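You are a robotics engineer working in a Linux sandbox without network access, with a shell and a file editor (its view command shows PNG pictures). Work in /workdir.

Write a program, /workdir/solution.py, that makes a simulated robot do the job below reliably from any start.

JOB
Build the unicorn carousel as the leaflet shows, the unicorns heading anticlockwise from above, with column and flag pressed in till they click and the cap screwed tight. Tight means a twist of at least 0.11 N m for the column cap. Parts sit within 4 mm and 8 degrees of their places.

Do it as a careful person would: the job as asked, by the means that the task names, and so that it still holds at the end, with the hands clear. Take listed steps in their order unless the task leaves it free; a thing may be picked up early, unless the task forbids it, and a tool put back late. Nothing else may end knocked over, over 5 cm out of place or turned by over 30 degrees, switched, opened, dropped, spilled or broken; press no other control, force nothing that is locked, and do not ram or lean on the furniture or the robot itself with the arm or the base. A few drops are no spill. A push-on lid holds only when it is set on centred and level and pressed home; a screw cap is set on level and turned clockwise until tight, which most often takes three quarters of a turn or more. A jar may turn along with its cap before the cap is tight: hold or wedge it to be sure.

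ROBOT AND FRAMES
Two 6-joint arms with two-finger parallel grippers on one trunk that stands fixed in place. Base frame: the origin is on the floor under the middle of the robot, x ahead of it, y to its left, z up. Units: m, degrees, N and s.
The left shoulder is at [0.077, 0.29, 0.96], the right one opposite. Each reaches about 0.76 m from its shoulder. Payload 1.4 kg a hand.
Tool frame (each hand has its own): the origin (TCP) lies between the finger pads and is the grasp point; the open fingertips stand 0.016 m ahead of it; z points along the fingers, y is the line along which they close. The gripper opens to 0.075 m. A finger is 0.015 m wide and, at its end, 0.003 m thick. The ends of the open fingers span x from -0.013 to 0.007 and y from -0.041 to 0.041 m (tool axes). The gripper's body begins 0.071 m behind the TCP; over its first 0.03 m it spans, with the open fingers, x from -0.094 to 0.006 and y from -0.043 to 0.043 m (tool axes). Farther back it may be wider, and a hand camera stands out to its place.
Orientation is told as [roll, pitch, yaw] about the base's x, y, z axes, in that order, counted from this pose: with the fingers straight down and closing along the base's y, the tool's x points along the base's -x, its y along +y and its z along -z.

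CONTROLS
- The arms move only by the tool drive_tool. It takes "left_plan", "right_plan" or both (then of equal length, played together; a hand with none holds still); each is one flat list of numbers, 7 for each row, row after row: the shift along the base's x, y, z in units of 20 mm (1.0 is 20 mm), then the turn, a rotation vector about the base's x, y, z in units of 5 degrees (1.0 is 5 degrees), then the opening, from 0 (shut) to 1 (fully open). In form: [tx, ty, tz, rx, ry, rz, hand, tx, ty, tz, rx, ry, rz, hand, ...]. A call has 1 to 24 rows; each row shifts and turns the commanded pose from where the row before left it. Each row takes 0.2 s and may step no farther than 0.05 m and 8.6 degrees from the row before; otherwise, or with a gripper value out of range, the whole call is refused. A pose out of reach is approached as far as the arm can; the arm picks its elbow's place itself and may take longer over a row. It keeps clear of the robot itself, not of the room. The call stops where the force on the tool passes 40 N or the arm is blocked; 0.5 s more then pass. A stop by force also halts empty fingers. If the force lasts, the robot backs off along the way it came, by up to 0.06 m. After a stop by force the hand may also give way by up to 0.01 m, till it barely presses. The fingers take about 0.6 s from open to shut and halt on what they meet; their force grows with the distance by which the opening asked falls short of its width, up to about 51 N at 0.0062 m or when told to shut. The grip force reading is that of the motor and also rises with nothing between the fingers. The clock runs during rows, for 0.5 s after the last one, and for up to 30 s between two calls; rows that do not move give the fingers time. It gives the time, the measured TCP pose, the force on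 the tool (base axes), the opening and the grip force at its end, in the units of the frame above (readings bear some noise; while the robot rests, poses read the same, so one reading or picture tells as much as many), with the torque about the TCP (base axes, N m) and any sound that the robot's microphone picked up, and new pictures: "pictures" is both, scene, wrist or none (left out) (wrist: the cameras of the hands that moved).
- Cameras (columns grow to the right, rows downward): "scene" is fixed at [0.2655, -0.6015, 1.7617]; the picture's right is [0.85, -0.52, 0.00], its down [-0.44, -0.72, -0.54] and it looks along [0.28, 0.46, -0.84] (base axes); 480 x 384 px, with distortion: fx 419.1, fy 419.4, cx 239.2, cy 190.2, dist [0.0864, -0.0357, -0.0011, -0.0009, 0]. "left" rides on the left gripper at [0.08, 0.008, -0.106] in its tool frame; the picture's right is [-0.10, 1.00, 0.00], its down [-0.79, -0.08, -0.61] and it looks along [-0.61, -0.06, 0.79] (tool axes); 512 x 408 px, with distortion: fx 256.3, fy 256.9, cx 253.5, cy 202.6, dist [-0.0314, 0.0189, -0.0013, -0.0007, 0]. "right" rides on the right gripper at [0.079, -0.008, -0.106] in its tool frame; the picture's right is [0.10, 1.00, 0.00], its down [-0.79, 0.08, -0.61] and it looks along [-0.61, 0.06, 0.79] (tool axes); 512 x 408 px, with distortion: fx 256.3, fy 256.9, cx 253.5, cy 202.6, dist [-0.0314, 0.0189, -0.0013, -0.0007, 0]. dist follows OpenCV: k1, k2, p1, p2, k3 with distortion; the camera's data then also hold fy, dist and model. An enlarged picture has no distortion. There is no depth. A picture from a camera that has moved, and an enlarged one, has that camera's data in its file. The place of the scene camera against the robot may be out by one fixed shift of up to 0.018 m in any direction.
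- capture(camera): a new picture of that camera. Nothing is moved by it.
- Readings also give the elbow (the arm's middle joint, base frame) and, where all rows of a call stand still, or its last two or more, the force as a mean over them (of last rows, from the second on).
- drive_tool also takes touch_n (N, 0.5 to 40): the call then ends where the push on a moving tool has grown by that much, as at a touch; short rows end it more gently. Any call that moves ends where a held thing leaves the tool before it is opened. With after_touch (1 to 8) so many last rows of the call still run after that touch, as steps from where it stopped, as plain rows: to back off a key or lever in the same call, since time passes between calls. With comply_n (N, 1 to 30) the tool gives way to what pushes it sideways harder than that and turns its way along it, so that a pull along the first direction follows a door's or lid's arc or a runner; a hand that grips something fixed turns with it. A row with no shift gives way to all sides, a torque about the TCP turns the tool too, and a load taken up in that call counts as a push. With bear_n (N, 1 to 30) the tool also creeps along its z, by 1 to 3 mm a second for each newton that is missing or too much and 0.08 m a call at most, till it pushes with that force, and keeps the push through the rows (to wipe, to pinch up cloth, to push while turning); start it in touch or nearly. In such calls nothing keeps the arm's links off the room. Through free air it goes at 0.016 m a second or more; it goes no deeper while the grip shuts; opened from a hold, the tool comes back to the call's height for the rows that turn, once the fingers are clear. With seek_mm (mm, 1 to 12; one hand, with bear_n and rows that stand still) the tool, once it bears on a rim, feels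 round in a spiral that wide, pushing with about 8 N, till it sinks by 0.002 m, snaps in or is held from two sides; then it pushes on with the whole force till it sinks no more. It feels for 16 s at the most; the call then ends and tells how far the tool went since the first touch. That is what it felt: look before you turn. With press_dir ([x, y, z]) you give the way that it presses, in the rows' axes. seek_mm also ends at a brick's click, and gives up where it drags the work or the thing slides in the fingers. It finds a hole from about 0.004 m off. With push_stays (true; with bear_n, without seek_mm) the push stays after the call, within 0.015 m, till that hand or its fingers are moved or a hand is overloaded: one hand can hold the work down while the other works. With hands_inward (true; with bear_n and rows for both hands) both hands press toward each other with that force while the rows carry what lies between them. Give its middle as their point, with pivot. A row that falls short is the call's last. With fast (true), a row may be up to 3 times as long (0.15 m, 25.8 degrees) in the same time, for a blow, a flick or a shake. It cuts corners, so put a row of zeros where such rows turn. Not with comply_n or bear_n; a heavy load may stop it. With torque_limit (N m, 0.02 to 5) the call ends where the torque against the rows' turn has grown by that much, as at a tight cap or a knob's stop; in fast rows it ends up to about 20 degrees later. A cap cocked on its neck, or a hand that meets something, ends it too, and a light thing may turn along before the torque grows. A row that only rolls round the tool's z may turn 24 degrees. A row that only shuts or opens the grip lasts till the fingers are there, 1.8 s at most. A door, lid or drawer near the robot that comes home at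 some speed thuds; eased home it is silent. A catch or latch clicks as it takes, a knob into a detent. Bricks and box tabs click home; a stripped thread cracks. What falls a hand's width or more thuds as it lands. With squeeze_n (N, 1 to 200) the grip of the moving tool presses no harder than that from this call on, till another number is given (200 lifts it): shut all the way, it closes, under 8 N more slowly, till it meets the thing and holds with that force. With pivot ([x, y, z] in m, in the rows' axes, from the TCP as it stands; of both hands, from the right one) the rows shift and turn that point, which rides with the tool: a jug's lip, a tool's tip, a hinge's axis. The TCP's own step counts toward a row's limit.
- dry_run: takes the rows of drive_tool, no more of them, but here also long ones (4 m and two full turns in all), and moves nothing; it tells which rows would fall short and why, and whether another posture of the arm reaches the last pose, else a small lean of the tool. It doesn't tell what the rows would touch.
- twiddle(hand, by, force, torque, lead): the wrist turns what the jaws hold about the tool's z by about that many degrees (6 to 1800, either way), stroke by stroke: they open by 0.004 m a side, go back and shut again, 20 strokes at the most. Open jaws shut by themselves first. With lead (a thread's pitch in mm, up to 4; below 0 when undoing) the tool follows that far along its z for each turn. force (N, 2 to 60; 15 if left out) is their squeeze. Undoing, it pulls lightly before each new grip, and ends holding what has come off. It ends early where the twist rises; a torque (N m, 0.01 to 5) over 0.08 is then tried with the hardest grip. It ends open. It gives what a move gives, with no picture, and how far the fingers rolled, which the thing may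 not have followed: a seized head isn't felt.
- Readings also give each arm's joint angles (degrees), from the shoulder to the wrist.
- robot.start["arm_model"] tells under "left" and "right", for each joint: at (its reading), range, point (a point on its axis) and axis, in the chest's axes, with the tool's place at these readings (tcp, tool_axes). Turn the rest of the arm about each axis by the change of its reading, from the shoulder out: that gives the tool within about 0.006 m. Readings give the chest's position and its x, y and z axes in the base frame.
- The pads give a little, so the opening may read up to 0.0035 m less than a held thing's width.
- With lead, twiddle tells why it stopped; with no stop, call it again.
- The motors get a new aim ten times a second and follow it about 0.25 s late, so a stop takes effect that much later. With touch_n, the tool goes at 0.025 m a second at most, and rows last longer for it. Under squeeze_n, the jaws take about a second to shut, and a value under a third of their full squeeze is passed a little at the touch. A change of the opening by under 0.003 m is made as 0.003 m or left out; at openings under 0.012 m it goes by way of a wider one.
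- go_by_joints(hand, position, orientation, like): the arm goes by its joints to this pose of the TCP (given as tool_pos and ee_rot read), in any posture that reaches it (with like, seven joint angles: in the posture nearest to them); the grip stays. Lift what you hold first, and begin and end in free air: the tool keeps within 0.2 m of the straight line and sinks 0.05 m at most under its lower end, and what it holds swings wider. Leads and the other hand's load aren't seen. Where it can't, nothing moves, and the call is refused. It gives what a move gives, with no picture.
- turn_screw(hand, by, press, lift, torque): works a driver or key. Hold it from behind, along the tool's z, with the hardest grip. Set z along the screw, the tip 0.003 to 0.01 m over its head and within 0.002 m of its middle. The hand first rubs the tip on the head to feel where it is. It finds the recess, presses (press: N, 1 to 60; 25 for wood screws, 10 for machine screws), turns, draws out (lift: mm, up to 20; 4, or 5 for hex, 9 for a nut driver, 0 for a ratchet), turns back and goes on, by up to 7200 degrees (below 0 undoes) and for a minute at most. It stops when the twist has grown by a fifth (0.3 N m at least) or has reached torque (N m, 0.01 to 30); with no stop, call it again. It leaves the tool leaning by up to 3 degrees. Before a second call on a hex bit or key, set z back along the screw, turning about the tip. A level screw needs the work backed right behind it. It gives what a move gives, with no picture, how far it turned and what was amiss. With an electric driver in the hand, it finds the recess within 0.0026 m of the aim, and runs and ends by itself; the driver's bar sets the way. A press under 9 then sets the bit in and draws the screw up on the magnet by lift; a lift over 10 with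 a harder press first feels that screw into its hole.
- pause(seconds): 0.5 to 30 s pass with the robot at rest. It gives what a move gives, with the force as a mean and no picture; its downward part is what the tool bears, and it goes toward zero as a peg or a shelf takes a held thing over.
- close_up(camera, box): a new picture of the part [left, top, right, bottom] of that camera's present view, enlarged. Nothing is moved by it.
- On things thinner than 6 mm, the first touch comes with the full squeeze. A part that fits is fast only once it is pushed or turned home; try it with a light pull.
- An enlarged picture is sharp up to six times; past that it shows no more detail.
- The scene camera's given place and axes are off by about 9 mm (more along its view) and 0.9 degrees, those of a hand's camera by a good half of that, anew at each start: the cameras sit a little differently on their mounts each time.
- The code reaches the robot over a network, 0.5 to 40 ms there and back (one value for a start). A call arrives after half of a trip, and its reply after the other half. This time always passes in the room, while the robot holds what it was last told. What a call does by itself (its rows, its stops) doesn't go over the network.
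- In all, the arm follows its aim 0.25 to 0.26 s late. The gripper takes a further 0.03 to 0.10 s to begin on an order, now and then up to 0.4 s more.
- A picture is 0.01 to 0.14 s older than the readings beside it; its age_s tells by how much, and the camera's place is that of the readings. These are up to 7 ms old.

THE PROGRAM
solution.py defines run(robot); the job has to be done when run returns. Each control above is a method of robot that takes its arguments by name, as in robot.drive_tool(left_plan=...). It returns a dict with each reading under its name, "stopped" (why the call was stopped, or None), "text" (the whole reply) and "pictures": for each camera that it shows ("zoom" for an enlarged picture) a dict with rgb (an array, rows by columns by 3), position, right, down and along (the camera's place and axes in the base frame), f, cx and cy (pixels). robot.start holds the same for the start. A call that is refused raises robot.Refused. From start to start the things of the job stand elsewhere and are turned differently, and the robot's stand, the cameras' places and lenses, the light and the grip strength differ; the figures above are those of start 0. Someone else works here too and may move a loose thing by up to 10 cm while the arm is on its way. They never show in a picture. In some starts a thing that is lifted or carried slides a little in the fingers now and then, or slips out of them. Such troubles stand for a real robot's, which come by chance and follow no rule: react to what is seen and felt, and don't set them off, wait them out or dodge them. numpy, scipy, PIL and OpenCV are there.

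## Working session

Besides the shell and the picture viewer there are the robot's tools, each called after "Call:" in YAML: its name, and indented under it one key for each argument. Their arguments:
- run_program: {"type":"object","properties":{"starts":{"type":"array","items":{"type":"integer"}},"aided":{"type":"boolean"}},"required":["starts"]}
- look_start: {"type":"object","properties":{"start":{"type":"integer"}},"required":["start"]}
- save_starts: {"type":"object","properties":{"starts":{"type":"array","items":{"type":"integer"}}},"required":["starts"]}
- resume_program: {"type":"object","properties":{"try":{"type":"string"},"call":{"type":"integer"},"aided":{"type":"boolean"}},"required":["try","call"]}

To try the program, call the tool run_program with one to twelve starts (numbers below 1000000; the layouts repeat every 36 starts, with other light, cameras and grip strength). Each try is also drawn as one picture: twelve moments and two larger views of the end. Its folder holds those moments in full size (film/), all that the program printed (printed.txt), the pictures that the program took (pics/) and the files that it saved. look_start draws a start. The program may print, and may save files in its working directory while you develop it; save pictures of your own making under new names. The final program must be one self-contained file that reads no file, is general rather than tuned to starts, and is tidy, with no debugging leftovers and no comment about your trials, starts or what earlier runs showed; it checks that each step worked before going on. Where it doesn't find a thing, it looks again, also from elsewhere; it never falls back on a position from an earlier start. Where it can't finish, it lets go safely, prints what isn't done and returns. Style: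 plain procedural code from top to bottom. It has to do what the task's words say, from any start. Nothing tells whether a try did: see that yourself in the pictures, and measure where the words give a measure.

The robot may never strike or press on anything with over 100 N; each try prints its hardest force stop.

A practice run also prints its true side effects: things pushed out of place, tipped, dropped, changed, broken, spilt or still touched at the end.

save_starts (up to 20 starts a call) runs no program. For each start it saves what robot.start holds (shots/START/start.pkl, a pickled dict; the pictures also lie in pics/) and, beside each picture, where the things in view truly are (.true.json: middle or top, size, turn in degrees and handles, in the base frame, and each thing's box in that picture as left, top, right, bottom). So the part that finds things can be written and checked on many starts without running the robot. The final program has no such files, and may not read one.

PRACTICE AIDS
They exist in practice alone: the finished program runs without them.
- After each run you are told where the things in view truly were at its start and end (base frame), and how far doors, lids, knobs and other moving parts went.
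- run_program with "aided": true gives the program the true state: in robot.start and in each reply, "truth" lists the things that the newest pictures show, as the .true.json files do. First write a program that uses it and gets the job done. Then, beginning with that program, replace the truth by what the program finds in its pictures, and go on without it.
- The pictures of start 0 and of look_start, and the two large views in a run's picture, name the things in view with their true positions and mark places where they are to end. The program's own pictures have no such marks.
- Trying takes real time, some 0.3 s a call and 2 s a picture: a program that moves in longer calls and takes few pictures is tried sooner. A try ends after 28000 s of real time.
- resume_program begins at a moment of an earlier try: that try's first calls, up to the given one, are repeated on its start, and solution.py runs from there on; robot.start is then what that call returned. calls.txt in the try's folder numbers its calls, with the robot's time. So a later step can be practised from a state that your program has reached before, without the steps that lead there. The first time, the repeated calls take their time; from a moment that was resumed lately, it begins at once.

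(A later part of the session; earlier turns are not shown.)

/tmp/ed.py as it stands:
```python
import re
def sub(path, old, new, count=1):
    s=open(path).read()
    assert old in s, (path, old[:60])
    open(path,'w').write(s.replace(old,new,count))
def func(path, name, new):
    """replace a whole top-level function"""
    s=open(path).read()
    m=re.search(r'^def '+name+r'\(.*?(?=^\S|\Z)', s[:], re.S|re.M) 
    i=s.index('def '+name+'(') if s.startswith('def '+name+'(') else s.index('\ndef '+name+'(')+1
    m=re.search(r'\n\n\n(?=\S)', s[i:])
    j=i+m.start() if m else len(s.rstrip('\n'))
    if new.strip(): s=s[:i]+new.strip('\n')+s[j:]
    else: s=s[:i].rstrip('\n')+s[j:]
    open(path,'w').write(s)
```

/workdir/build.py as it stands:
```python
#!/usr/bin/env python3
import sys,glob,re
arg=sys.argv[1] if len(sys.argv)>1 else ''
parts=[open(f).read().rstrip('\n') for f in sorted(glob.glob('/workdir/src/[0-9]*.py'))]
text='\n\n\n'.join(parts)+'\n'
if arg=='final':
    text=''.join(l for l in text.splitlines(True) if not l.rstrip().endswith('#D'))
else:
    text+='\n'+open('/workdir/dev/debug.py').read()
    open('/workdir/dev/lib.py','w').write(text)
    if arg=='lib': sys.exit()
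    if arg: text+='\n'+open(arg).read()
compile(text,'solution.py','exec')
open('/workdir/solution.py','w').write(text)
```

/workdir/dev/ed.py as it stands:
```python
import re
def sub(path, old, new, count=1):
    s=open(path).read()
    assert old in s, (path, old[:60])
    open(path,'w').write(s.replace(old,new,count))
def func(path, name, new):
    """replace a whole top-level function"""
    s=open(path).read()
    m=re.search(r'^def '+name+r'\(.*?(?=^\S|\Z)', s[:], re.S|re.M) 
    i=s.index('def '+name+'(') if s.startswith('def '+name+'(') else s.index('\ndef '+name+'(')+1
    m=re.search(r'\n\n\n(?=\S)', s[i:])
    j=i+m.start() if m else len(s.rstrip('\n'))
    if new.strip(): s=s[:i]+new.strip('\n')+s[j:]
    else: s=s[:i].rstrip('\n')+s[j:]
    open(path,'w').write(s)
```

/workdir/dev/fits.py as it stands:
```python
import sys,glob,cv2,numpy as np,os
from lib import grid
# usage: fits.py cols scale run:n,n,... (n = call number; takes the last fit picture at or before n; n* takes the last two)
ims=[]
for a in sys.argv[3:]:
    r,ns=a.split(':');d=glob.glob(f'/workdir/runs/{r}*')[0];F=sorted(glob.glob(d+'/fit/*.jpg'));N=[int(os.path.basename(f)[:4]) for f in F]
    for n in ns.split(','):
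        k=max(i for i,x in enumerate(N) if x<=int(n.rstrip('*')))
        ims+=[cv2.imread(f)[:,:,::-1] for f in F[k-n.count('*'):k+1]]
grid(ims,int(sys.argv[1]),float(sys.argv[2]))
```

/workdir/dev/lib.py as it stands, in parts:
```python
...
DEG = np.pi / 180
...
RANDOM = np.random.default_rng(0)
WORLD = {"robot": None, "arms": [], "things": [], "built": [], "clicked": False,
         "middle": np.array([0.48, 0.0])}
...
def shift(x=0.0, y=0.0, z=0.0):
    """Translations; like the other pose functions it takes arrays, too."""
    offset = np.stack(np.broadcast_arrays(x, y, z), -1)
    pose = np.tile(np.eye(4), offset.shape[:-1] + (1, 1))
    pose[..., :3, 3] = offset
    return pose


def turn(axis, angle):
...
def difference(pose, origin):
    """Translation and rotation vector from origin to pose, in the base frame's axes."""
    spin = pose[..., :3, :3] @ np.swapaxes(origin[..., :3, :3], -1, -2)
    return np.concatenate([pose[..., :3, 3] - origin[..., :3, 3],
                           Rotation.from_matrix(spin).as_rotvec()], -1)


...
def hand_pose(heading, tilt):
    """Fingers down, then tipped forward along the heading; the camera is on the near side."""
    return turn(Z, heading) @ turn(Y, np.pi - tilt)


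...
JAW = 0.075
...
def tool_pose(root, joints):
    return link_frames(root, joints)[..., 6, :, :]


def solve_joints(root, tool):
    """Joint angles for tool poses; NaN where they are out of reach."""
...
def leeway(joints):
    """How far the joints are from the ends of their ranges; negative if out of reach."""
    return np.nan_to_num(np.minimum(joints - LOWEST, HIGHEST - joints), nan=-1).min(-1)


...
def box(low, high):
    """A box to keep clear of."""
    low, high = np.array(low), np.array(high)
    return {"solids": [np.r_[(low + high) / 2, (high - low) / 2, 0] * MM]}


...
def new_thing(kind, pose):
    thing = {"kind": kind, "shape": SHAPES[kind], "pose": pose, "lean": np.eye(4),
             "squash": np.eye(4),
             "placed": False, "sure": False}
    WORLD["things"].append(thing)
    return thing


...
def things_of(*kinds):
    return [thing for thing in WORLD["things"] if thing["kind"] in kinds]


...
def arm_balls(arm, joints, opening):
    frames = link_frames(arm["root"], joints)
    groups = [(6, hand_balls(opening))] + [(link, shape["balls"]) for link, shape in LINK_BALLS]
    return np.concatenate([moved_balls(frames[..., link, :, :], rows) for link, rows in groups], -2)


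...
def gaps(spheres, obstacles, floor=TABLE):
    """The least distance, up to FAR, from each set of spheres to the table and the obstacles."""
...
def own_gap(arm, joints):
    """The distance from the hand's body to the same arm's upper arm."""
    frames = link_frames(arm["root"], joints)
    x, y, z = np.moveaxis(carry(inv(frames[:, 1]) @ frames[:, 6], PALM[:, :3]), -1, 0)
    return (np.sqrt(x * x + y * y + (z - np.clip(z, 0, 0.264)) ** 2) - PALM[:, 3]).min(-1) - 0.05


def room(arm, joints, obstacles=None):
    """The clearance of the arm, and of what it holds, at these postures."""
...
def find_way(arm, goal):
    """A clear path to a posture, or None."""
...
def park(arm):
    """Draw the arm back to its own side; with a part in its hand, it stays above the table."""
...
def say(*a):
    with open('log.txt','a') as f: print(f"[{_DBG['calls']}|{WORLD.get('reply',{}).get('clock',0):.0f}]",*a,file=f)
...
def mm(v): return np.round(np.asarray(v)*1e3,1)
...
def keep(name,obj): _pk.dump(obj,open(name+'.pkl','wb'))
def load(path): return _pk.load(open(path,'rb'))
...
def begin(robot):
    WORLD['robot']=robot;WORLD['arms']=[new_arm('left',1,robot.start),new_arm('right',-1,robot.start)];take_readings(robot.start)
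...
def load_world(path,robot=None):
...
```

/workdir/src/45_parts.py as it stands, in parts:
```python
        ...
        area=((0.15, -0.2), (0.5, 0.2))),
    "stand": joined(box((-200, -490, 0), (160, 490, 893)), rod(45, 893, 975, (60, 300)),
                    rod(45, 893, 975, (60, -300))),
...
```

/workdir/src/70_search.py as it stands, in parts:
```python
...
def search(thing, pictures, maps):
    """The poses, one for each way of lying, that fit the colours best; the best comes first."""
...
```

```bash
cd /workdir; cat > dev/t_body.py <<'E'
def run(robot):
    begin(robot);WORLD['middle']=np.array([.45,0]);stand=new_thing('stand',np.eye(4));out=[]
    for arm in WORLD['arms']: park(arm)
    arm=WORLD['arms'][1];R=arm['stand']
    N=400000
    T=shift(*RANDOM.uniform((.17,-.55,.75),(.5,.2,.95),(N,3)).T)@hand_pose(RANDOM.uniform(-100,130,N)*DEG,RANDOM.uniform(-60,90,N)*DEG)@turn(Z,RANDOM.uniform(-100,100,N)*DEG)
    J=solve_joints(R,T);J=J[leeway(J)>6*DEG][:6000];B=arm_balls(arm,J,.03)
    g=gaps(B,[stand],0);tb=gaps(B,[]);ok=(g<-.015)&(g>-.04)&(tb>0)&(own_gap(arm,J)>.03)
    J=J[ok];k=np.array([gaps(b[:,None],[stand],0).argmin() for b in B[ok]])
    say(len(J),np.unique(k,return_counts=True))
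    J=np.r_[J[k<139][:70],J[k>=139][:70]]
    for j in J:
        t=tool_pose(R,j);steps=np.array([shift(x=d)@t for d in np.arange(14)[::-1]*.006]);P=solve_joints(R,steps)
        if leeway(P).min()<0 or room(arm,P[:1],[stand])[0]<.02: continue
        way=find_way(arm,P[0])
        if way is None: continue
        way=np.vstack([arm['command'],way]);L=np.r_[0,np.cumsum(abs(np.diff(way,axis=0)).max(1)+1e-9)]
        W=np.stack([np.interp(np.linspace(0,L[-1],11),L,c) for c in way.T],1)
        poses=tool_pose(R,np.r_[W,P[1:]]);st=difference(poses[1:],poses[:-1])/np.repeat([.02,5*DEG],3)
        try: r=robot.dry_run(right_plan=np.c_[st,np.full(len(st),.03/JAW)].ravel().tolist())
        except robot.Refused as e: say('refused',e);continue
        m=re.search(r"\(row (\d+): ([^;]*);",r['text'])
        out.append((P,int(m.group(1))-10 if m else None,m.group(2) if m else None))
    keep('body',out)
E
./build.py dev/t_body.py
```

```text
(no output)
```

Call:
run_program:
  starts: [4]

```text
start 4: the program ran to its end; ended at 6 s after 38 calls; force stops 0; side effects: none; picture: runs/066_start4/film.png
truly, at the start (base frame, m): carousel base middle [0.495, 0.124, 0.763], turned -85.0 degrees; bearing disc middle [0.742, -0.152, 0.745], turned -168.0 degrees; carousel deck middle [0.525, -0.244, 0.764], turned -93.0 degrees; carousel pole middle [0.414, -0.118, 0.811], turned -93.0 degrees; long straw middle [0.359, 0.144, 0.76], turned -171.0 degrees; foam unicorn middle [0.394, 0.5, 0.779], turned 180.0 degrees; carousel pole middle [0.412, -0.168, 0.811], turned -93.0 degrees; short straw middle [0.636, -0.035, 0.749], turned 151.0 degrees; foam unicorn middle [0.394, 0.45, 0.779], turned -180.0 degrees; carousel pole middle [0.409, -0.218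, 0.811], turned -93.0 degrees; long straw middle [0.586, 0.057, 0.76], turned 111.0 degrees; foam unicorn middle [0.394, 0.4, 0.779], turned -180.0 degrees; carousel pole middle [0.407, -0.268, 0.811], turned -93.0 degrees; short straw middle [0.337, -0.349, 0.749], turned -16.0 degrees; foam unicorn middle [0.394, 0.35, 0.779], turned -180.0 degrees; striped canopy middle [0.573, 0.363, 0.777], turned -76.0 degrees
truly, at the end (base frame, m): carousel base middle [0.495, 0.124, 0.763], turned -85.0 degrees; bearing disc middle [0.742, -0.152, 0.745], turned -168.0 degrees; carousel deck middle [0.525, -0.244, 0.764], turned -93.0 degrees; carousel pole middle [0.414, -0.118, 0.811], turned -93.0 degrees; long straw middle [0.359, 0.144, 0.76], turned -171.0 degrees; foam unicorn middle [0.394, 0.5, 0.779], turned 180.0 degrees; carousel pole middle [0.412, -0.168, 0.811], turned -93.0 degrees; short straw middle [0.636, -0.035, 0.749], turned 151.0 degrees; foam unicorn middle [0.394, 0.45, 0.779], turned -180.0 degrees; carousel pole middle [0.409, -0.218, 0.811], turned -93.0 degrees; long straw middle [0.586, 0.057, 0.76], turned 111.0 degrees; foam unicorn middle [0.394, 0.4, 0.779], turned -180.0 degrees; carousel pole middle [0.407, -0.268, 0.811], turned -93.0 degrees; foam unicorn middle [0.394, 0.35, 0.779], turned -180.0 degrees; striped canopy middle [0.573, 0.363, 0.777], turned -76.0 degrees; roof crown middle [0.623, 0.178, 0.752], turned -58.0 degrees
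```

```bash
cd /workdir; cat runs/066_start4/log.txt | cut -c1-600; cat > dev/b2.py <<'E'
from lib import *
load_world('/workdir/runs/065_start4/s10.pkl');arm=WORLD['arms'][1];arm['root']=arm['stand'];stand=things_of('stand')
for P,row,why in load('/workdir/runs/066_start4/body.pkl'):
    B=arm_balls(arm,P,.03);G=gaps(B,stand,0)
    r=min(max(row or 13,0),13);g=gaps(B[r][:,None],stand,0);k=g.argmin()
    print(row,(why or '')[:28],mm(G[max(r-1,0):r+1]),k,mm(B[r,k]))
E
./py b2.py
```

```text
[2|5] 199 (array([ 24,  29,  30,  34,  35,  36,  39,  40,  43,  44,  46,  47,  78,  88, 101, 103, 108, 109, 110, 115, 116, 120, 126, 128, 129, 130, 131, 138, 139, 140, 141]), array([  2,   4,   1,   4,   1,   1,   1,  11,   2,   1,   1,   1,   1,   7,   1,   1,   2,   7,   1,   1,   7,   1,   1,   2,   1,   1,   4, 127,   1,   2,   1]))
10 the arm would meet the robot [ -8.4 -14.4] 138 [ 169.6 -403.3  844.3   24. ]
8 the arm would meet the robot [17.  11.1] 40 [184.  -28.7 895.4  13. ]
8 the arm would meet the robot [-2.5 -8.5] 138 [175.5 111.3 849.4  24. ]
None  [-29.  -31.3] 138 [149.  -53.3 885.7  24. ]
10 the arm would meet the robot [9. 3.] 40 [176.    9.3 874.   13. ]
10 the arm would meet the robot [-2.5 -8.5] 138 [175.5  27.5 856.3  24. ]
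None  [-10.6 -16.6] 138 [ 167.4 -472.1  865.6   24. ]
None  [-11.8 -17.8] 138 [ 166.2 -275.   872.    24. ]
6 the arm would meet the robot [24. 18.] 88 [ 191.  -385.9  854.3   13. ]
7 the arm would meet the robot [17.9 11.9] 109 [180.9 -78.2 862.2   9. ]
None  [-28.8 -28.8] 138 [137.4   3.3 888.2  24. ]
5 the arm would meet the robot [ 5.4 -0.6] 40 [172.4  78.8 869.5  13. ]
None  [-17.1 -23.1] 138 [ 160.9 -149.1  875.    24. ]
11 the arm would meet the robot [ -9.5 -15.5] 138 [ 168.5 -311.   823.    24. ]
None  [-28.4 -34.4] 138 [149.6  -8.  881.7  24. ]
13 the arm would meet the robot [-32.4 -38.4] 138 [ 145.6 -120.9  870.7   24. ]
8 the arm would meet the robot [8.5 3.3] 116 [169.9 -97.3 900.4   9. ]
None  [-14.1 -15.5] 138 [159.1  71.2 901.5  24. ]
7 the arm would meet the robot [13.7  7.7] 40 [ 180.7 -149.8  893.1   13. ]
None  [-15. -15.] 138 [138.7  -3.1 902.   24. ]
7 the arm would meet the robot [11.3  5.3] 108 [ 174.3 -377.6  848.2    9. ]
11 the arm would meet the robot [ -8.4 -14.4] 138 [169.6  25.8 849.4  24. ]
None  [-32.3 -38.3] 138 [145.7   6.2 869.2  24. ]
5 the arm would meet the robot [18.8 12.8] 40 [185.8  31.1 880.7  13. ]
None  [-23. -29.] 138 [ 155.  -207.9  871.6   24. ]
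None  [-12.8 -18.8] 88 [ 154.2 -360.3  873.7   13. ]
10 the arm would meet the robot [ 1.2 -4.8] 138 [ 179.2 -328.5  860.8   24. ]
None  [-38.8 -38.8] 138 [ 128.8 -469.2  878.2   24. ]
7 the arm would meet the robot [13.4  7.5] 47 [ 172.6 -143.   896.4    5.5]
None  [-26.3 -29. ] 138 [151.7 188.4 888.   24. ]
9 the arm would meet the robot [-1.3 -7.3] 138 [ 176.7 -265.4  887.5   24. ]
None  [-16. -16.] 138 [ 137.7 -474.2  901.    24. ]
9 the arm would meet the robot [14.7  8.7] 138 [192.7  32.8 883.   24. ]
9 the arm would meet the robot [ 1.5 -5.3] 141 [192.7  43.5 890.8  38. ]
None  [-27.  -28.8] 140 [150.1  21.3 902.2  38. ]
None  [-20.8 -24. ] 139 [170.9 -49.3 907.3  42. ]
```

```bash
cd /workdir; python3 - <<'E'
import sys;sys.path.insert(0,'dev')
from ed import *
sub('src/45_parts.py','box((-200, -490, 0), (160, 490, 893))','box((-200, -500, 0), (175, 500, 905))')
E
./lg 065_start7 "settled|saved" 190 322 372
```

```text
[324|721]   axle 0.00 0.90 [  0 105] base [ 0.1 -0.   0.1][-0.05 -0.03  0.  ] cam [-0.4  0.1 -0.2][ 0.13  0.1  -0.05] deck 
[324|721] look deck [0.83 0.89] [338 360] [ 0.5 -0.7 -0.7][ 0.62 -0.16 -0.08]
[324|721] ON share 0.85 colours 0.84 of 0.84 [ 0.5 -0.7 -0.7][ 0.62 -0.16 -0.08]
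[324|721] PUT column real 324
[324|721] plan column right 2.7
[328|732] gap -1.7
[328|732] take column right share 0.87 colours 0.61 [-1.1 -0.1  2. ][-0.57  0.83  0.  ]
[332|741]   width 40.2 16.3 [0.5 0.1 1.5][-0.15 -0.19 -0.56]
[336|753] watch seen 1.00 1.00 across 0.99 [-242.8   73.2  145.6]
[336|753] right [ 19.72  48.05 102.7  -49.93 -57.14  -8.27]
[338|753]   axle 0.38 0.25 [155 368] base [ 1.  -0.   1.5][-0.04 -0.03 -0.  ] cam [ 0.2 -1.2 -0.2][-0.14 -0.06 -0.17] deck [-1.69  0.65]
[338|753]   axle 0.35 0.29 [155 374] base [-0.6  0.5  1.3][-0.04 -0.06 -0.  ] cam [-0.4 -0.7 -0.3][-0.14  0.13 -0.11] deck [-1.01  0.42]
[338|753]   axle 0.52 0.20 [151 361] base [ 4.5 -0.1  1.8][-0.06  0.02 -0.  ] cam [-0.5 -0.9 -0.7][-0.04  0.21 -0.16] deck [-1.28  1.32]
[338|753]   axle 0.31 0.21 [157 371] base [0.6 0.1 0.3][-0.   -0.06 -0.  ] cam [ 0.7 -1.2  0. ][-0.29 -0.13 -0.16] deck [-2.06 -0.3 ]
[338|753]   axle 0.57 0.23 [160 365] base [14.6 -2.5  2. ][-0.    0.23 -0.  ] cam [-0.5 -1.4 -0.9][-0.14  0.21 -0.28] deck [3.93 0.67]
[338|753]   axle 0.49 0.21 [149 365] base [15.7  0.   1.2][ 0.03  0.11 -0.  ] cam [ 0.4 -0.3 -1.2][ 0.01  0.21 -0.02] deck [ 2.18 -0.66]
[338|753]   axle 0.45 0.20 [145 351] base [14.1 16.8  1.9][-0.07  0.07 -0.  ] cam [-2.6 -1.9 -2.9][-0.11  0.8  -0.43] deck [0.68 1.08]
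[338|753]   colours 0.11 0.21
[338|753] MISHAP the carousel is not as it was
[346|772]   axle 0.19 0.16 [322 340] base [0.7 0.8 1. ][-0.07  0.01 -0.  ] cam [-1.4 -0.7  0.3][-0.19  0.36 -0.28] deck [-0.61  0.9 ]
[346|772]   axle 0.17 0.15 [322 340] base [0.1 1.  0.8][-0.08 -0.03 -0.  ] cam [-0.8 -0.3  0.1][-0.09  0.21 -0.12] deck [-0.89  0.62]
[346|772]   axle 0.24 0.16 [320 343] base [7.  2.9 2.9][-0.03  0.09 -0.  ] cam [-0.  -0.2  0.2][-0.1   0.03  0.  ] deck [ 0.38 -0.03]
[346|772]   axle 0.18 0.16 [322 341] base [0.5 0.8 1. ][-0.05 -0.01 -0.  ] cam [-0.7 -0.4  0.2][-0.11  0.21 -0.12] deck [-0.72  0.41]
[346|772]   axle 0.25 0.17 [319 345] base [7.7 8.9 2.3][-0.02  0.01  0.  ] cam [ 0.6 -0.   0.2][-0.08 -0.11  0.12] deck [-0.72 -1.29]
[346|772]   axle 0.25 0.14 [320 345] base [-5.  10.9  0.1][-0.01 -0.02 -0.  ] cam [ 0.5 -0.4  0.2][-0.18 -0.12  0.1 ] deck [-0.11 -0.53]
[346|772]   axle 0.21 0.17 [320 343] base [-9.  10.8 -0.3][-0.02 -0.06  0.  ] cam [ 0.3 -1.1  0.7][-0.38 -0.04  0.07] deck [-1.11 -0.31]
[346|772]   colours 0.00 0.36
[346|772] carousel moved [24. 44.  0.]
[346|772]   axle 0.79 0.79 [313 335] base [-0.1  1.2 -0.1][-0.07 -0.01  0.  ] cam [-0.2  0.1 -0.7][ 0.1   0.01 -0.04] deck [-0.16  0.16]
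[346|772]   spin found 6 [50. 43. 23. -4.]
[350|788] watch seen 1.00 1.00 across 1.00 [-247.3   59.8  150.3]
[350|788] right [ 23.77  54.43  90.29 -44.98 -52.95  -6.48]
[352|788]   axle 0.88 0.93 [154 351] base [ 1.  -0.5  0.2][-0.04  0.03  0.  ] cam [ 0.3  0.3 -0.3][-0.28  0.11  0.06] deck [0.01 0.73]
[352|788] look column [0.19 0.19] [153  73] [-1.6 -2.5 -0.5][-0.46 -1.53  0.02]
[352|788] in hand 0.18 -> 0.35 [ 7.2 18.8  9.9][25.12 -4.64  0.96]
[352|788] MISHAP the column is not to be seen in the hand
[364|818]   axle 0.79 0.81 [318 308] base [-0.4  0.5 -0.4][-0.02 -0.08 -0.01] cam [ 0.5 -0.3  0. ][-0.14 -0.09 -0.04] deck [-0.3   0.22]
[364|818]   spin found -6 [47. 45. 20. -4.]
[370|835] recognise column share 0.85 colours 0.50 [ 429.3 -101.6  760.2] lean 90.9 moved 18.0
[370|835] gap -2.5
[370|835] plan column right 2.5
```

```bash
cd /workdir; ./py fits.py 4 0.75 '065_start7:324*,328,338*,352*,370'
```

```text
(no output)
```

View /tmp/a.png

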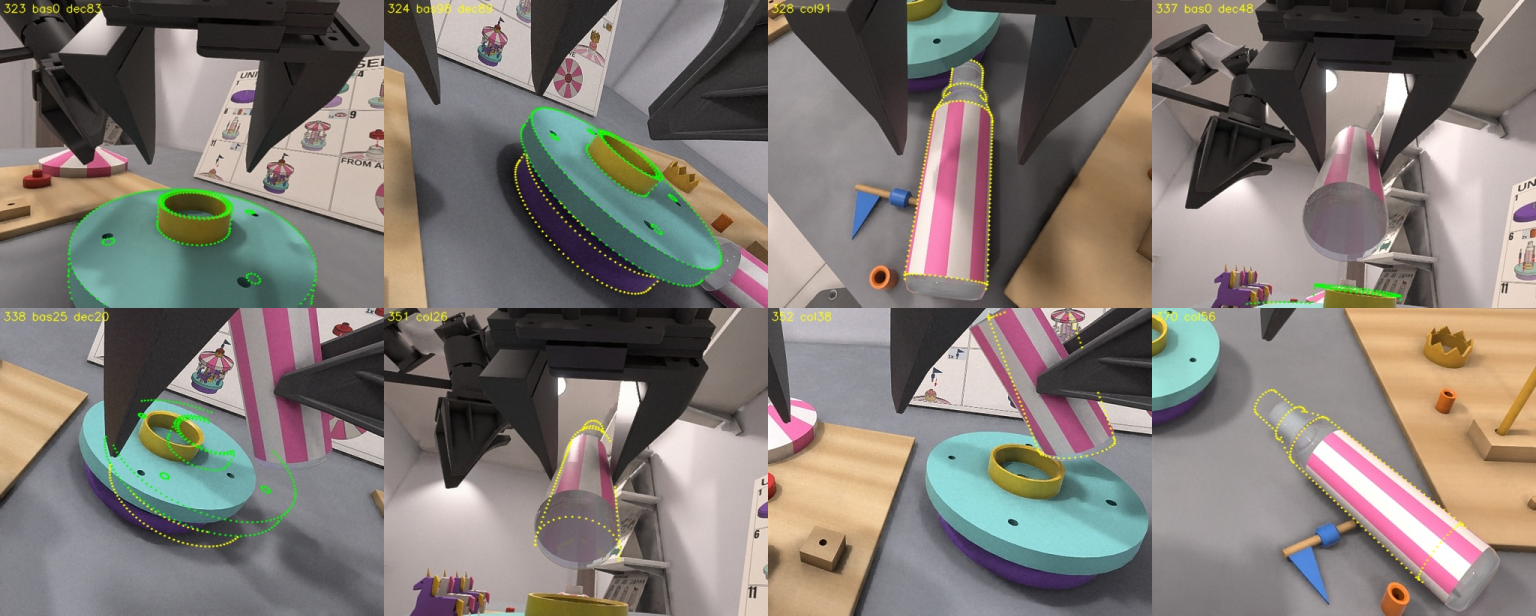

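```bash
cd /workdir; ./lg 065_start7 "settled|saved|axle|poles|aim |gap|watch" 170 831 1050 | head -120
```

```text
[831|1675] look long straw [1.   0.88] [43 57] [0.5 0.1 0.4][ 0.02 -0.3  -2.24]
[831|1675] ON share 0.85 colours 0.96 of 0.96 [0.5 0.1 0.4][ 0.02 -0.3  -2.24]
[831|1675] choose purple unicorn 0.9 0.0
[831|1675] PUT purple unicorn real 1000
[831|1675] plan purple unicorn left 0.8
[835|1689] take purple unicorn left share 0.62 colours 0.95 [-7.3  0.9  2.5][-0.09  3.07  0.33]
[838|1697]   width 11.7 14.2 [-0.6 -0.3  0.2][-0.28 -0.69 -0.08]
[839|1700] FORCED regrip
[843|1709] MISHAP test
[849|1720]   spin found -2 [412. 410. 380.   6.]
[855|1739] recognise purple unicorn share 0.74 colours 0.96 [523.4 227.8 779.7] lean 0.5 moved 7.6
[855|1739] choose purple unicorn 0.6 0.0
[855|1739] plan purple unicorn left 0.6
[858|1744] take purple unicorn left share 0.73 colours 0.95 [ 1.4 -0.1  0.2][-0.12 -0.75 -0.84]
[861|1751]   squashed 9.0
[863|1756]   width 7.0 25.5 [-1.6  0.9  0. ][-1.    0.86 -0.31]
[866|1767] left [-16.52  27.24  93.37   9.12  14.21  11.2 ]
[868|1767] look purple unicorn [0.61 0.57] [67 72] [-2.7 -1.1  2. ][-1.89 -2.16 -0.62]
[876|1781]   spin found -3 [347. 339. 315. 115.]
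[876|1781] look purple unicorn [0.61 0.52] [67 69] [ 0.5 -0.2 -0.1][-0.46  0.15  0.62]
[877|1784] plunge 0.3 [ 0.    0.23  0.01  0.22 -0.    0.  ] [-4.3   0.6   1.9  -0.01 -0.01  0.02]
[879|1784]   spin found 2 [368. 355. 327. 126.]
[879|1784] look purple unicorn [0.64 0.58] [66 60] [ 0.6 -0.5 -0.1][-0.32  0.12  0.28]
[879|1784] engage [0.95 0.7  0.68] aimed [0.3 0. ] landed [-1.  -0.4]
[880|1787] plunge -0.4 [ 0.    0.12  0.   -0.   -0.    0.  ] [-4.5   0.7   2.1   0.04 -0.01 -0.03]
[882|1787]   spin found 2 [355. 350. 321. 116.]
[882|1787] look purple unicorn [0.63 0.42] [67 45] [-0.1  0.2  0.4][-0.16 -0.44 -0.09]
[882|1787] engage [0.97 0.63 1.26] aimed [0.3 0. ] landed [-1.  -0.3]
[885|1790]   spin found 2 [347. 339. 314. 116.]
[885|1790] look purple unicorn [0.61 0.58] [67 69] [-0.1 -0.1 -0.1][-0.33  0.13  0.22]
[889|1795]   spin found 2 [369. 356. 330. 118.]
[889|1795] look purple unicorn [0.65 0.48] [68 71] [-0.4  0.3  0.1][ 0.56  0.04 -0.43]
[893|1801]   spin found 2 [354. 343. 324. 115.]
[893|1801] look purple unicorn [0.6  0.49] [68 72] [-0.7  0.6  0. ][ 0.2  -0.19 -0.22]
[894|1804] plunge 1.4 [ 0.    0.23  0.01 -0.41  0.   -0.14] [-1.    0.7   2.6   0.05  0.05 -0.01]
[895|1806] plunge 0.5 [ 0.    0.15  0.   -0.18  0.   -0.14] [-2.3  -0.1   3.2   0.05  0.1  -0.03]
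[897|1806]   spin found -3 [336. 323. 299. 114.]
[897|1806] look purple unicorn [0.61 0.49] [69 69] [ 1.1 -0.8  0. ][-0.46 -0.5   0.1 ]
[897|1806] engage [-2.16 -0.44  1.18] aimed [0.5 0.5] landed [ 2.2 -0.1]
[900|1809]   spin found 2 [359. 357. 329. 118.]
[900|1809] look purple unicorn [0.65 0.49] [75 71] [-1.6  1.   0.2][-0.03 -0.61 -0.2 ]
[907|1821]   spin found -3 [337. 331. 300. 122.]
[907|1821] look purple unicorn [0.57 0.38] [74 71] [-0.1  0.1 -0.1][-0.38 -0.5   0.05]
[907|1821] in hand 0.45 -> 0.68 [ 1.8 -0.5 -1.1][2.48 4.39 0.37]
[912|1829]   spin found 2 [367. 355. 328. 123.]
[912|1829] look purple unicorn [0.61 0.66] [61 70] [-0.7 -0.4  1.4][ 0.25  0.   -0.25]
[918|1839] look purple unicorn [0.62 0.61] [58 70] [0.  0.  0.4][ 0.03 -0.1   0.19]
[921|1842]   spin found -2 [356. 347. 312. 158.]
[921|1842] look purple unicorn [0.71 0.65] [59 69] [-0.1  0.1  0.3][ 0.01  0.06 -0.18]
[922|1845] plunge 1.2 [ 0.09  0.29  0.1  -0.38  0.39  0.06] [-2.8  -0.7   3.2   0.    0.07  0.05]
[923|1847] plunge -0.1 [ 0.    0.23 -0.   -0.26  0.    0.17] [-3.9   0.4   2.8   0.    0.12  0.06]
[925|1847] look purple unicorn [0.61 0.67] [59 70] [-0.1  0.  -0.2][-0.09  0.36  0.08]
[925|1847] engage [0.75 0.93 2.48] aimed [-1.4 -0.8] landed [-0.9 -0.5]
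[926|1851] plunge 1.8 [ 0.05  0.27  0.   -0.57  0.29  0.06] [-4.9   0.1   2.9   0.    0.08  0.08]
[927|1853] plunge 1.2 [ 0.02  0.32 -0.05 -0.72  0.    0.  ] [-6.5   1.8   5.1   0.    0.08  0.02]
[928|1854] plunge 0.6 [ 0.01  0.33 -0.07 -0.68  0.03  0.  ] [-6.3   0.9   4.4   0.01  0.07  0.06]
[930|1854]   spin found -3 [392. 388. 359. 132.]
[930|1854] look purple unicorn [0.68 0.66] [56 53] [-0.  -0.   0.2][0.08 0.37 0.18]
[930|1854] engage [0.99 1.13 2.39] aimed [-1.4 -0.8] landed [-1.1 -0.6]
[933|1858]   spin found 3 [339. 338. 322. 121.]
[933|1858] look purple unicorn [0.76 0.67] [62 70] [-0.6  0.5  0.4][ 0.03 -1.06 -0.1 ]
[940|1870] look purple unicorn [0.64 0.7 ] [56 70] [ 0.9 -0.6 -0.3][ 0.04  0.42 -0.1 ]
[947|1882] look purple unicorn [0.61 0.7 ] [57 54] [-0.2  0.1 -0.2][-0.28  0.19  0.14]
[954|1894]   spin found -3 [383. 375. 349. 128.]
[954|1894] look purple unicorn [0.59 0.61] [58 49] [-0.5  0.3  0. ][ 0.4   0.31 -0.05]
[961|1907] look purple unicorn [0.6  0.74] [55 39] [ 0.7 -0.5  0.1][ 0.37  0.35 -0.09]
[968|1920] look purple unicorn [0.67 0.62] [57 40] [-0.   0.1 -0.5][-0.21  0.05  0.03]
[969|1924] plunge 2.0 [ 0.    0.16  0.06 -0.4  -0.    0.2 ] [-3.2   0.8   3.9   0.    0.07  0.08]
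[970|1926] plunge 1.3 [ 0.    0.21  0.   -0.4   0.    0.07] [-4.    1.2   3.4   0.02  0.05  0.04]
[971|1928] plunge 0.9 [ 0.    0.21  0.   -0.48  0.    0.01] [-3.5   0.4   3.2   0.01  0.08  0.07]
[973|1928]   colours 0.00 0.47 0.36
[973|1928] MISHAP the carousel is not as it was
[978|1944] EVENT left ["left hand out of reach, approached as far as the arm can: row 1 (row 1: the arm can't take that pose from this posture; short by 0.0 m and 3.0 deg
[978|1945] MISHAP the left arm fell short
[984|1956]   spin found 3 [388. 386. 367.  14.]
[984|1956] look purple unicorn [0.31 0.28] [81 74] [ 4.7 -2.9 -3.2][ 2.58 -1.83 -1.67]
[984|1956] ON share 0.28 colours 0.00 of 0.00 [ 4.7 -2.9 -3.2][ 2.58 -1.83 -1.67]
[984|1956] look purple unicorn [0.31 0.28] [81 74] [ 4.3 -2.9 -2.8][ 2.41 -1.48 -1.48]
[984|1956] ON share 0.28 colours 0.00 of 0.00 [ 4.3 -2.9 -2.8][ 2.41 -1.48 -1.48]
[984|1956] look purple unicorn [0.21 0.42] [108 100] [-0.5  2.3  4.4][ 4.   -1.41  4.59]
[984|1956] ON share 0.30 colours 0.00 of 0.00 [ -1.    2.5 112.4][ 4.   -1.41  4.59]
[989|1974] recognise purple unicorn share 0.75 colours 0.89 [538.5 218.5 779.2] lean 1.1 moved 19.4
[989|1974] choose purple unicorn 0.7 0.0
[989|1974] plan purple unicorn left 0.7
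[992|1982] take purple unicorn left share 0.64 colours 0.93 [-6.5 -0.9  1. ][0.16 2.2  0.44]
[996|1991]   squashed 8.2
[998|1995]   width 7.0 26.3 [ 0.9 -0.1  0.2][ 0.15 -0.7   0.33]
[1001|2006] left [-16.58  27.66  93.12   9.    15.46  12.1 ]
[1003|2006]   spin found -3 [361. 356. 324.  50.]
[1003|2006] look purple unicorn [0.7  0.65] [50 74] [ 0.6 -3.4  0.9][-0.25 -0.23  0.18]
[1006|2010]   spin found -3 [378. 376. 335. 133.]
[1006|2010] look purple unicorn [0.75 0.61] [51 64] [ 0.3 -0.1  0.2][ 0.2  -0.04  0.32]
[1009|2013]   spin found -3 [378. 366. 337. 133.]
[1009|2013] look purple unicorn [0.62 0.6 ] [52 75] [ 0.1 -0.  -0.1][-0.07 -0.03 -0.21]
[1012|2017]   spin found -3 [374. 364. 327. 135.]
[1012|2017] look purple unicorn [0.61 0.67] [51 81] [ 0.  -0.   0.2][ 0.03 -0.16  0.01]
[1013|2020] plunge 0.8 [ 0.    0.38  0.02 -0.55 -0.1   0.  ] [-4.4   1.    1.8  -0.02  0.06 -0.05]
[1015|2020] look purple unicorn [0.67 0.6 ] [51 57] [ 0.1 -0.1 -0.2][ 0.05  0.08 -0.32]
[1015|2020] engage [-0.49  0.23  2.75] aimed [-0.2 -0.3] landed [ 0.5 -0.2]
[1016|2023] plunge 1.5 [ 0.    0.37 -0.01 -0.66  0.    0.  ] [-3.8   1.2   2.   -0.02  0.07  0.  ]
[1017|2025] plunge 1.0 [ 0.    0.14  0.   -0.28 -0.01  0.  ] [-2.5   0.6   2.3   0.    0.07 -0.05]
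[1019|2025]   spin found -3 [407. 402. 384. 126.]
[1019|2025] look purple unicorn [0.67 0.68] [52 44] [ 0.  -0.1  0.1][-0.11 -0.18  0.15]
[1019|2025] engage [-0.56  0.69  3.58] aimed [-0.2 -0.3] landed [ 0.5 -0.5]
[1022|2029]   spin found 2 [343. 340. 321. 119.]
[1022|2029] look purple unicorn [0.76 0.71] [51 80] [ 0.2 -0.1 -0.1][-0.07  0.35  0.04]
[1024|2029]   spin found 2 [369. 369. 333. 111.]
[1024|2029] look purple unicorn [0.68 0.69] [50 80] [-0.   0.1  0.1][-0.03 -0.05  0.  ]
[1025|2034] plunge 0.2 [ 0.    0.65 -0.55  0.22 -0.    0.  ] [-5.3   0.9   1.4   0.02  0.06  0.02]
[1027|2034] look purple unicorn [0.69 0.6 ] [51 52] [ 0.1 -0.2  0.6][-0.42 -0.9  -0.19]
[1027|2034] engage [-0.59 -0.57  3.51] aimed [-0.5  0.6] landed [0.8 0.5]
[1028|2037] plunge 1.3 [ 0.    0.59 -0.04 -0.93  0.    0.  ] [-4.6   1.7   2.5   0.05  0.08  0.  ]
[1029|2039] plunge 1.1 [ 0.    0.21 -0.1  -0.3   0.   -0.  ] [-4.7   2.    3.2  -0.01  0.09  0.02]
[1031|2039]   spin found -4 [345. 340. 317. 102.]
[1031|2039] look purple unicorn [0.77 0.38] [56 42] [-1.8  1.3  0.5][-1.03 -0.5  -0.06]
[1031|2039] engage [ 3.13 -0.53  7.11] aimed [-0.5  0.6] landed [-2.7  1.9]
[1034|2043]   spin found -3 [383. 380. 346. 129.]
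[1034|2043] look purple unicorn [0.75 0.48] [55 44] [ 2.1 -1.6 -2.5][-0.26 -0.74  0.33]
[1041|2056]   colours 0.00 0.49 0.40
[1041|2056] MISHAP the carousel is not as it was
```

```bash
cd /workdir; for s in 7 8 4; do grep -E "squashed|width|FORCED" runs/065_start$s/log.txt | awk '/FORCED/{f=1} f' | head -n 14| cut -c1-60 | tr '\n' ';'; echo; done; grep -E "take .*unicorn" -A3 runs/065_start7/log.txt | grep -E "width|squash" | cut -c1-40 | tr '\n' ';'
```

```text
[839|1700] FORCED regrip;[861|1751]   squashed 9.0;[863|1756]   width 7.0 25.5 [-1.6  0.9  0. ][-1.    0.86 -0.;[996|1991]   squashed 8.2;[998|1995]   width 7.0 26.3 [ 0.9 -0.1  0.2][ 0.15 -0.7   0.;[1206|2330]   squashed 8.6;[1208|2333]   width 9.7 4.1 [ 0.5 -0.2  0.7][-0.34 -0.9  -0.;[1328|2509]   squashed 8.6;[1330|2513]   width 12.1 2.0 [ 0.6 -0.4  0.6][-0.45 -0.38 -0;[1375|2597]   width 11.3 13.9 [ 2.  -0.1  2.1][-0.46 -1.33  ;[1413|2681]   width 11.7 12.5 [-0.4 -0.9  0.4][-0.23 -0.2  -;[1459|2777]   width 11.3 24.1 [-0.5  0.   0.8][ 0.17 -0.29 -;[1489|2828]   width 29.6 1.9 [3.2 0.8 3.1][-0.13 -0.73  0.24;[1527|2894]   width 31.6 5.1 [-0.7  0.4  0.2][0.5  0.41 0.57;
[1230|2441] FORCED regrip;[1251|2491]   squashed 8.2;[1253|2494]   width 11.6 1.7 [-0.2 -1.   0.9][-0.3  -1.94 -0;[1309|2594]   width 11.6 14.4 [-1.  -0.6  1. ][ 0.51 -0.06  ;[1357|2686]   width 11.2 25.2 [-1.3 -2.3 -0.9][ 1.12 -0.41  ;[1405|2786]   width 11.6 14.5 [-0.1 -0.9  1.2][ 1.4  -0.89  ;[1476|2898]   width 32.6 0.8 [-0.7 -0.4  0.7][ 0.88 -0.8   1;[1506|2953]   width 31.6 6.7 [-2.6  0.2 -1. ][1.06 0.76 0.79;[1785|3485]   width 38.8 7.4 [-2.2 -0.7 -0.6][ 0.99 -1.59  0;[1814|3538]   width 10.9 26.2 [ 0.4 -0.4 -0.9][-0.81 -0.33 -;
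[650|1328] FORCED regrip;[670|1378]   squashed 7.4;[672|1381]   width 11.8 1.7 [-2.4  1.7 -0.5][ 0.79  0.31 -0.;[721|1483]   width 11.8 14.9 [-1.1 -0.2 -1.5][ 0.13 -0.06 -0;[768|1580]   width 11.8 14.2 [0.6 0.  1.1][ 0.38 -0.05 -0.39;[819|1692]   width 11.3 26.4 [ 0.5 -0.2 -1.7][-0.36  0.49 -0;[854|1755]   width 32.8 0.1 [ 0.8 -0.  -0.5][-0.86  0.73 -1.;[878|1798]   width 31.6 6.8 [1.8 1.5 0.2][0.6  0.01 0.21];
[838|1697]   width 11.7 14.2 [-0.6 -0.3 ;[861|1751]   squashed 9.0;[863|1756]   width 7.0 25.5 [-1.6  0.9  ;[996|1991]   squashed 8.2;[998|1995]   width 7.0 26.3 [ 0.9 -0.1  ;[1206|2330]   squashed 8.6;[1208|2333]   width 9.7 4.1 [ 0.5 -0.2  ;[1328|2509]   squashed 8.6;[1330|2513]   width 12.1 2.0 [ 0.6 -0.4 ;[1375|2597]   width 11.3 13.9 [ 2.  -0.1;[1413|2681]   width 11.7 12.5 [-0.4 -0.9;[1459|2777]   width 11.3 24.1 [-0.5  0. ;
```

```bash
cd /workdir; ./lg 065_start7 "settled|saved|axle|poles|aim |gap|watch|look|plunge|engage|spin found|lower|sight|cap at" 170 1358 1962 | head -90
```

```text
[1358|2554] ON share 0.63 colours 0.68 of 0.73 [ 0.4 -0.1 -0.1][-1.    0.19 -0.02]
[1358|2554] choose white unicorn 2.6 -34.0
[1358|2554] PUT white unicorn real 1950
[1366|2578] stroke left -35.56 25.4 [0.7 1.1 0.8][ 0.12 -0.29  0.22]
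[1368|2581] plan white unicorn left 0.9
[1371|2587] take white unicorn left share 0.64 colours 0.46 [-7.1  1.2  2.6][-0.35  3.07  0.32]
[1375|2597]   width 11.3 13.9 [ 2.  -0.1  2.1][-0.46 -1.33  0.63]
[1378|2607] left [-31.28  27.45  88.58  29.2  -36.3  -40.18]
[1390|2619] thread [-0.16  0.98  0.35]
[1394|2624] ON share 0.64 colours 0.49 of 0.71 [ 0.   3.  -2.7][ 1.8   1.54 -0.95]
[1394|2624] choose white unicorn 3.2 102.0
[1394|2624] PUT white unicorn real 2006
[1404|2661] stroke left 99.65 25.7 [-1.  -0.6 -1.4][-0.01  0.07 -0.1 ]
[1406|2664] plan white unicorn left 1.2
[1409|2671] take white unicorn left share 0.74 colours 0.29 [-2.6  0.8  1.8][-0.62  1.64  0.27]
[1413|2681]   width 11.7 12.5 [-0.4 -0.9  0.4][-0.23 -0.2  -0.28]
[1416|2692] left [-12.59  38.44  74.09  25.22  36.27  31.33]
[1438|2720] thread [0.21 0.86 0.21]
[1442|2725] ON share 0.80 colours 0.63 of 0.66 [-0.1 -0.1  0.4][-0.66 -0.2  -1.5 ]
[1442|2725] choose purple unicorn 4.3 102.0
[1442|2725] PUT purple unicorn real 2091
[1450|2757] stroke left 99.72 25.7 [-0.3  0.3 -2. ][ 0.16  0.31 -0.12]
[1452|2760] plan purple unicorn left 2.0
[1455|2767] take purple unicorn left share 0.72 colours 0.95 [0.5 0.  1.1][-1.23 -0.22 -0.04]
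[1459|2777]   width 11.3 24.1 [-0.5  0.   0.8][ 0.17 -0.29 -0.19]
[1462|2788] left [-14.06  34.02  81.56  18.57  28.32  24.68]
[1474|2801] thread [ 1.28 -1.85 -0.12]
[1478|2806] thread [-0.35  0.19  0.86]
[1482|2811] ON share 0.73 colours 0.92 of 0.92 [ 0.9  0.4 -0.5][ 0.29 -0.25 -1.76]
[1482|2811] PUT canopy real 2171
[1482|2811] plan canopy left 0.5
[1486|2822] take canopy left share 0.83 colours 0.56 [ 0.5  0.4 -0.3][0.35 0.35 0.  ]
[1489|2828]   width 29.6 1.9 [3.2 0.8 3.1][-0.13 -0.73  0.24]
[1493|2842] left [-25.74  14.1  102.06  -1.33   1.29   0.46]
[1503|2853] in hand 0.32 -> 0.67 [ 0.7 -0.2 -2.3][ 0.46 -0.56  4.16]
[1518|2873] ON share 0.77 colours 0.49 of 0.52 [-1.3  1.   0.1][-0.29 -0.04 -1.41]
[1518|2873] PUT cap real 2222
[1518|2873] plan cap left 1.0
[1523|2886] take cap left share 0.83 colours 0.84 [ 0.1 -0.2 -0.1][ 0.19  0.39 -0.  ]
[1527|2894]   width 31.6 5.1 [-0.7  0.4  0.2][0.5  0.41 0.57]
[1531|2907] left [-25.66  25.92  84.51  20.91   0.09  -0.17]
[1547|2921] seat 0 [ 0.52  0.46 -0.18]
[1551|2925] ON share 0.85 colours 0.97 of 0.95 [ 0.2 -1.  -0.1][ 0.51 -0.36  1.42]
[1551|2925] screwing left 3.2 25 70.0
[1555|2935] pinch [47.2  0.6 -4.4][ 0.45 -0.49 -0.7 ] 26.1
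[1593|2996] twists 3:95 6:99 9:92 12:73 15:62 18:87 21:120 24:133 43.7
[1620|3042] twists 3:33 6:24 9:39 12:40 15:45 18:29 21:-2 24:-34 31.6
[1624|3052] pinch [-1.6  5.2 -0.7][-0.43 -0.32  0.36] 16.0
[1642|3087] twists 3:3 6:5 9:-10 12:34 15:-20 18:26 21:-0 24:-2 31.2
[1646|3097] pinch [ 0.4 -2.1 -0.1][ 0.33 -0.14 -0.4 ] 16.0
[1658|3120] twists 3:27 6:23 9:25 12:-4 15:23 18:31 21:-13 24:35 31.2
[1662|3131] pinch [ 1.2 -2.6 -0.4][ 0.48 -0.16 -0.58] 15.6
[1679|3163] twists 3:-5 6:12 9:-10 12:-17 15:13 18:42 21:38 24:29 31.6
[1683|3174] pinch [ 1.  -0.2  0.2][ 1.11 -0.37 -0.05] 16.0
[1695|3196] twists 3:3 6:48 9:28 12:1 15:18 18:4 21:-22 24:7 31.2
[1699|3207] pinch [ 1.2 -1.5 -0.2][ 0.82 -0.17 -0.28] 15.6
[1728|3240] twists 3:39 6:105 7:134 8:129 9:162 10:167 31.2
[1733|3248] PUT crown real 3021
[1733|3248] plan crown right 6.2
[1738|3262] take crown right share 0.78 colours 0.96 [ 1.3 -0.2 -0. ][-0.02 -0.04  0.23]
[1743|3271]   width 39.8 7.7 [-1.7 -0.5 -1.5][-0.23  0.9   0.64]
[1746|3281] right [36.25 49.65 40.54 43.06 -1.84 -0.86]
[1816|3370] MISHAP the place of the crown is out of reach
[1824|3395] MISHAP the crown cannot be put on with this grip
[1842|3443] recognise crown share 0.86 colours 0.81 [ 544.5 -200.8  762.1] lean 0.1 moved 15.6
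[1842|3443] plan crown right 3.1
[1845|3449] take crown right share 0.79 colours 0.93 [-0.5  0.5  0.1][-0.13  0.58  0.12]
[1850|3460]   width 39.0 5.6 [3.  1.7 3.1][-0.28  1.69 -0.88]
[1853|3470] right [36.6  45.87 47.76 36.46 -0.49  1.09]
[1896|3523] seat 0.5 [ 1.87  0.61 -2.04]
[1900|3528] ON share 0.81 colours 0.89 of 0.90 [ 0.9 -0.2  0.4][-0.13  0.32  0.2 ]
[1900|3528] PUT flag real 3258
[1900|3528] plan flag right 2.8
[1905|3542] take flag right share 0.82 colours 0.90 [ 2.2 -1.8 -0. ][ 0.23 -0.36  0.1 ]
[1910|3551]   width 10.5 26.6 [2.9 2.4 1.2][-0.27  0.04  0.01]
[1914|3565] right [ 22.64  42.56  87.37 -37.59 -54.08   0.02]
[1945|3601] press 6.5 [0.03 2.89 1.86 3.68 0.56 0.01] False [-1.   -1.7   3.9   0.01  0.06  0.  ]
[1947|3601] seat 8 [-0.13 -0.17  1.13]
[1949|3607] press 10.5 [0.05 4.67 3.   5.97 0.61 0.02] False [-3.6  -1.8   0.8   0.04 -0.02 -0.06]
[1951|3607] seat 12 [-0.07 -0.14  1.33]
[1953|3613] EVENT right ['heard: snap']
[1953|3613] press 14.5 [0.07 6.45 4.14 8.25 0.6  0.02] True [-0.7  -0.5  -0.7   0.13 -0.05 -0.03]
[1955|3613] seat 16 [-0.27 -0.18  0.32]
[1959|3617] ON share 0.86 colours 0.82 of 0.65 [-2.1 -3.1 -0.5][ 1.53 -0.74 -0.4 ]
```

```bash
cd /workdir; ./py fits.py 4 0.75 '065_start7:1442*,1461,1463*,1482*,1496,1518*,1551,1555'
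```

```text
(no output)
```

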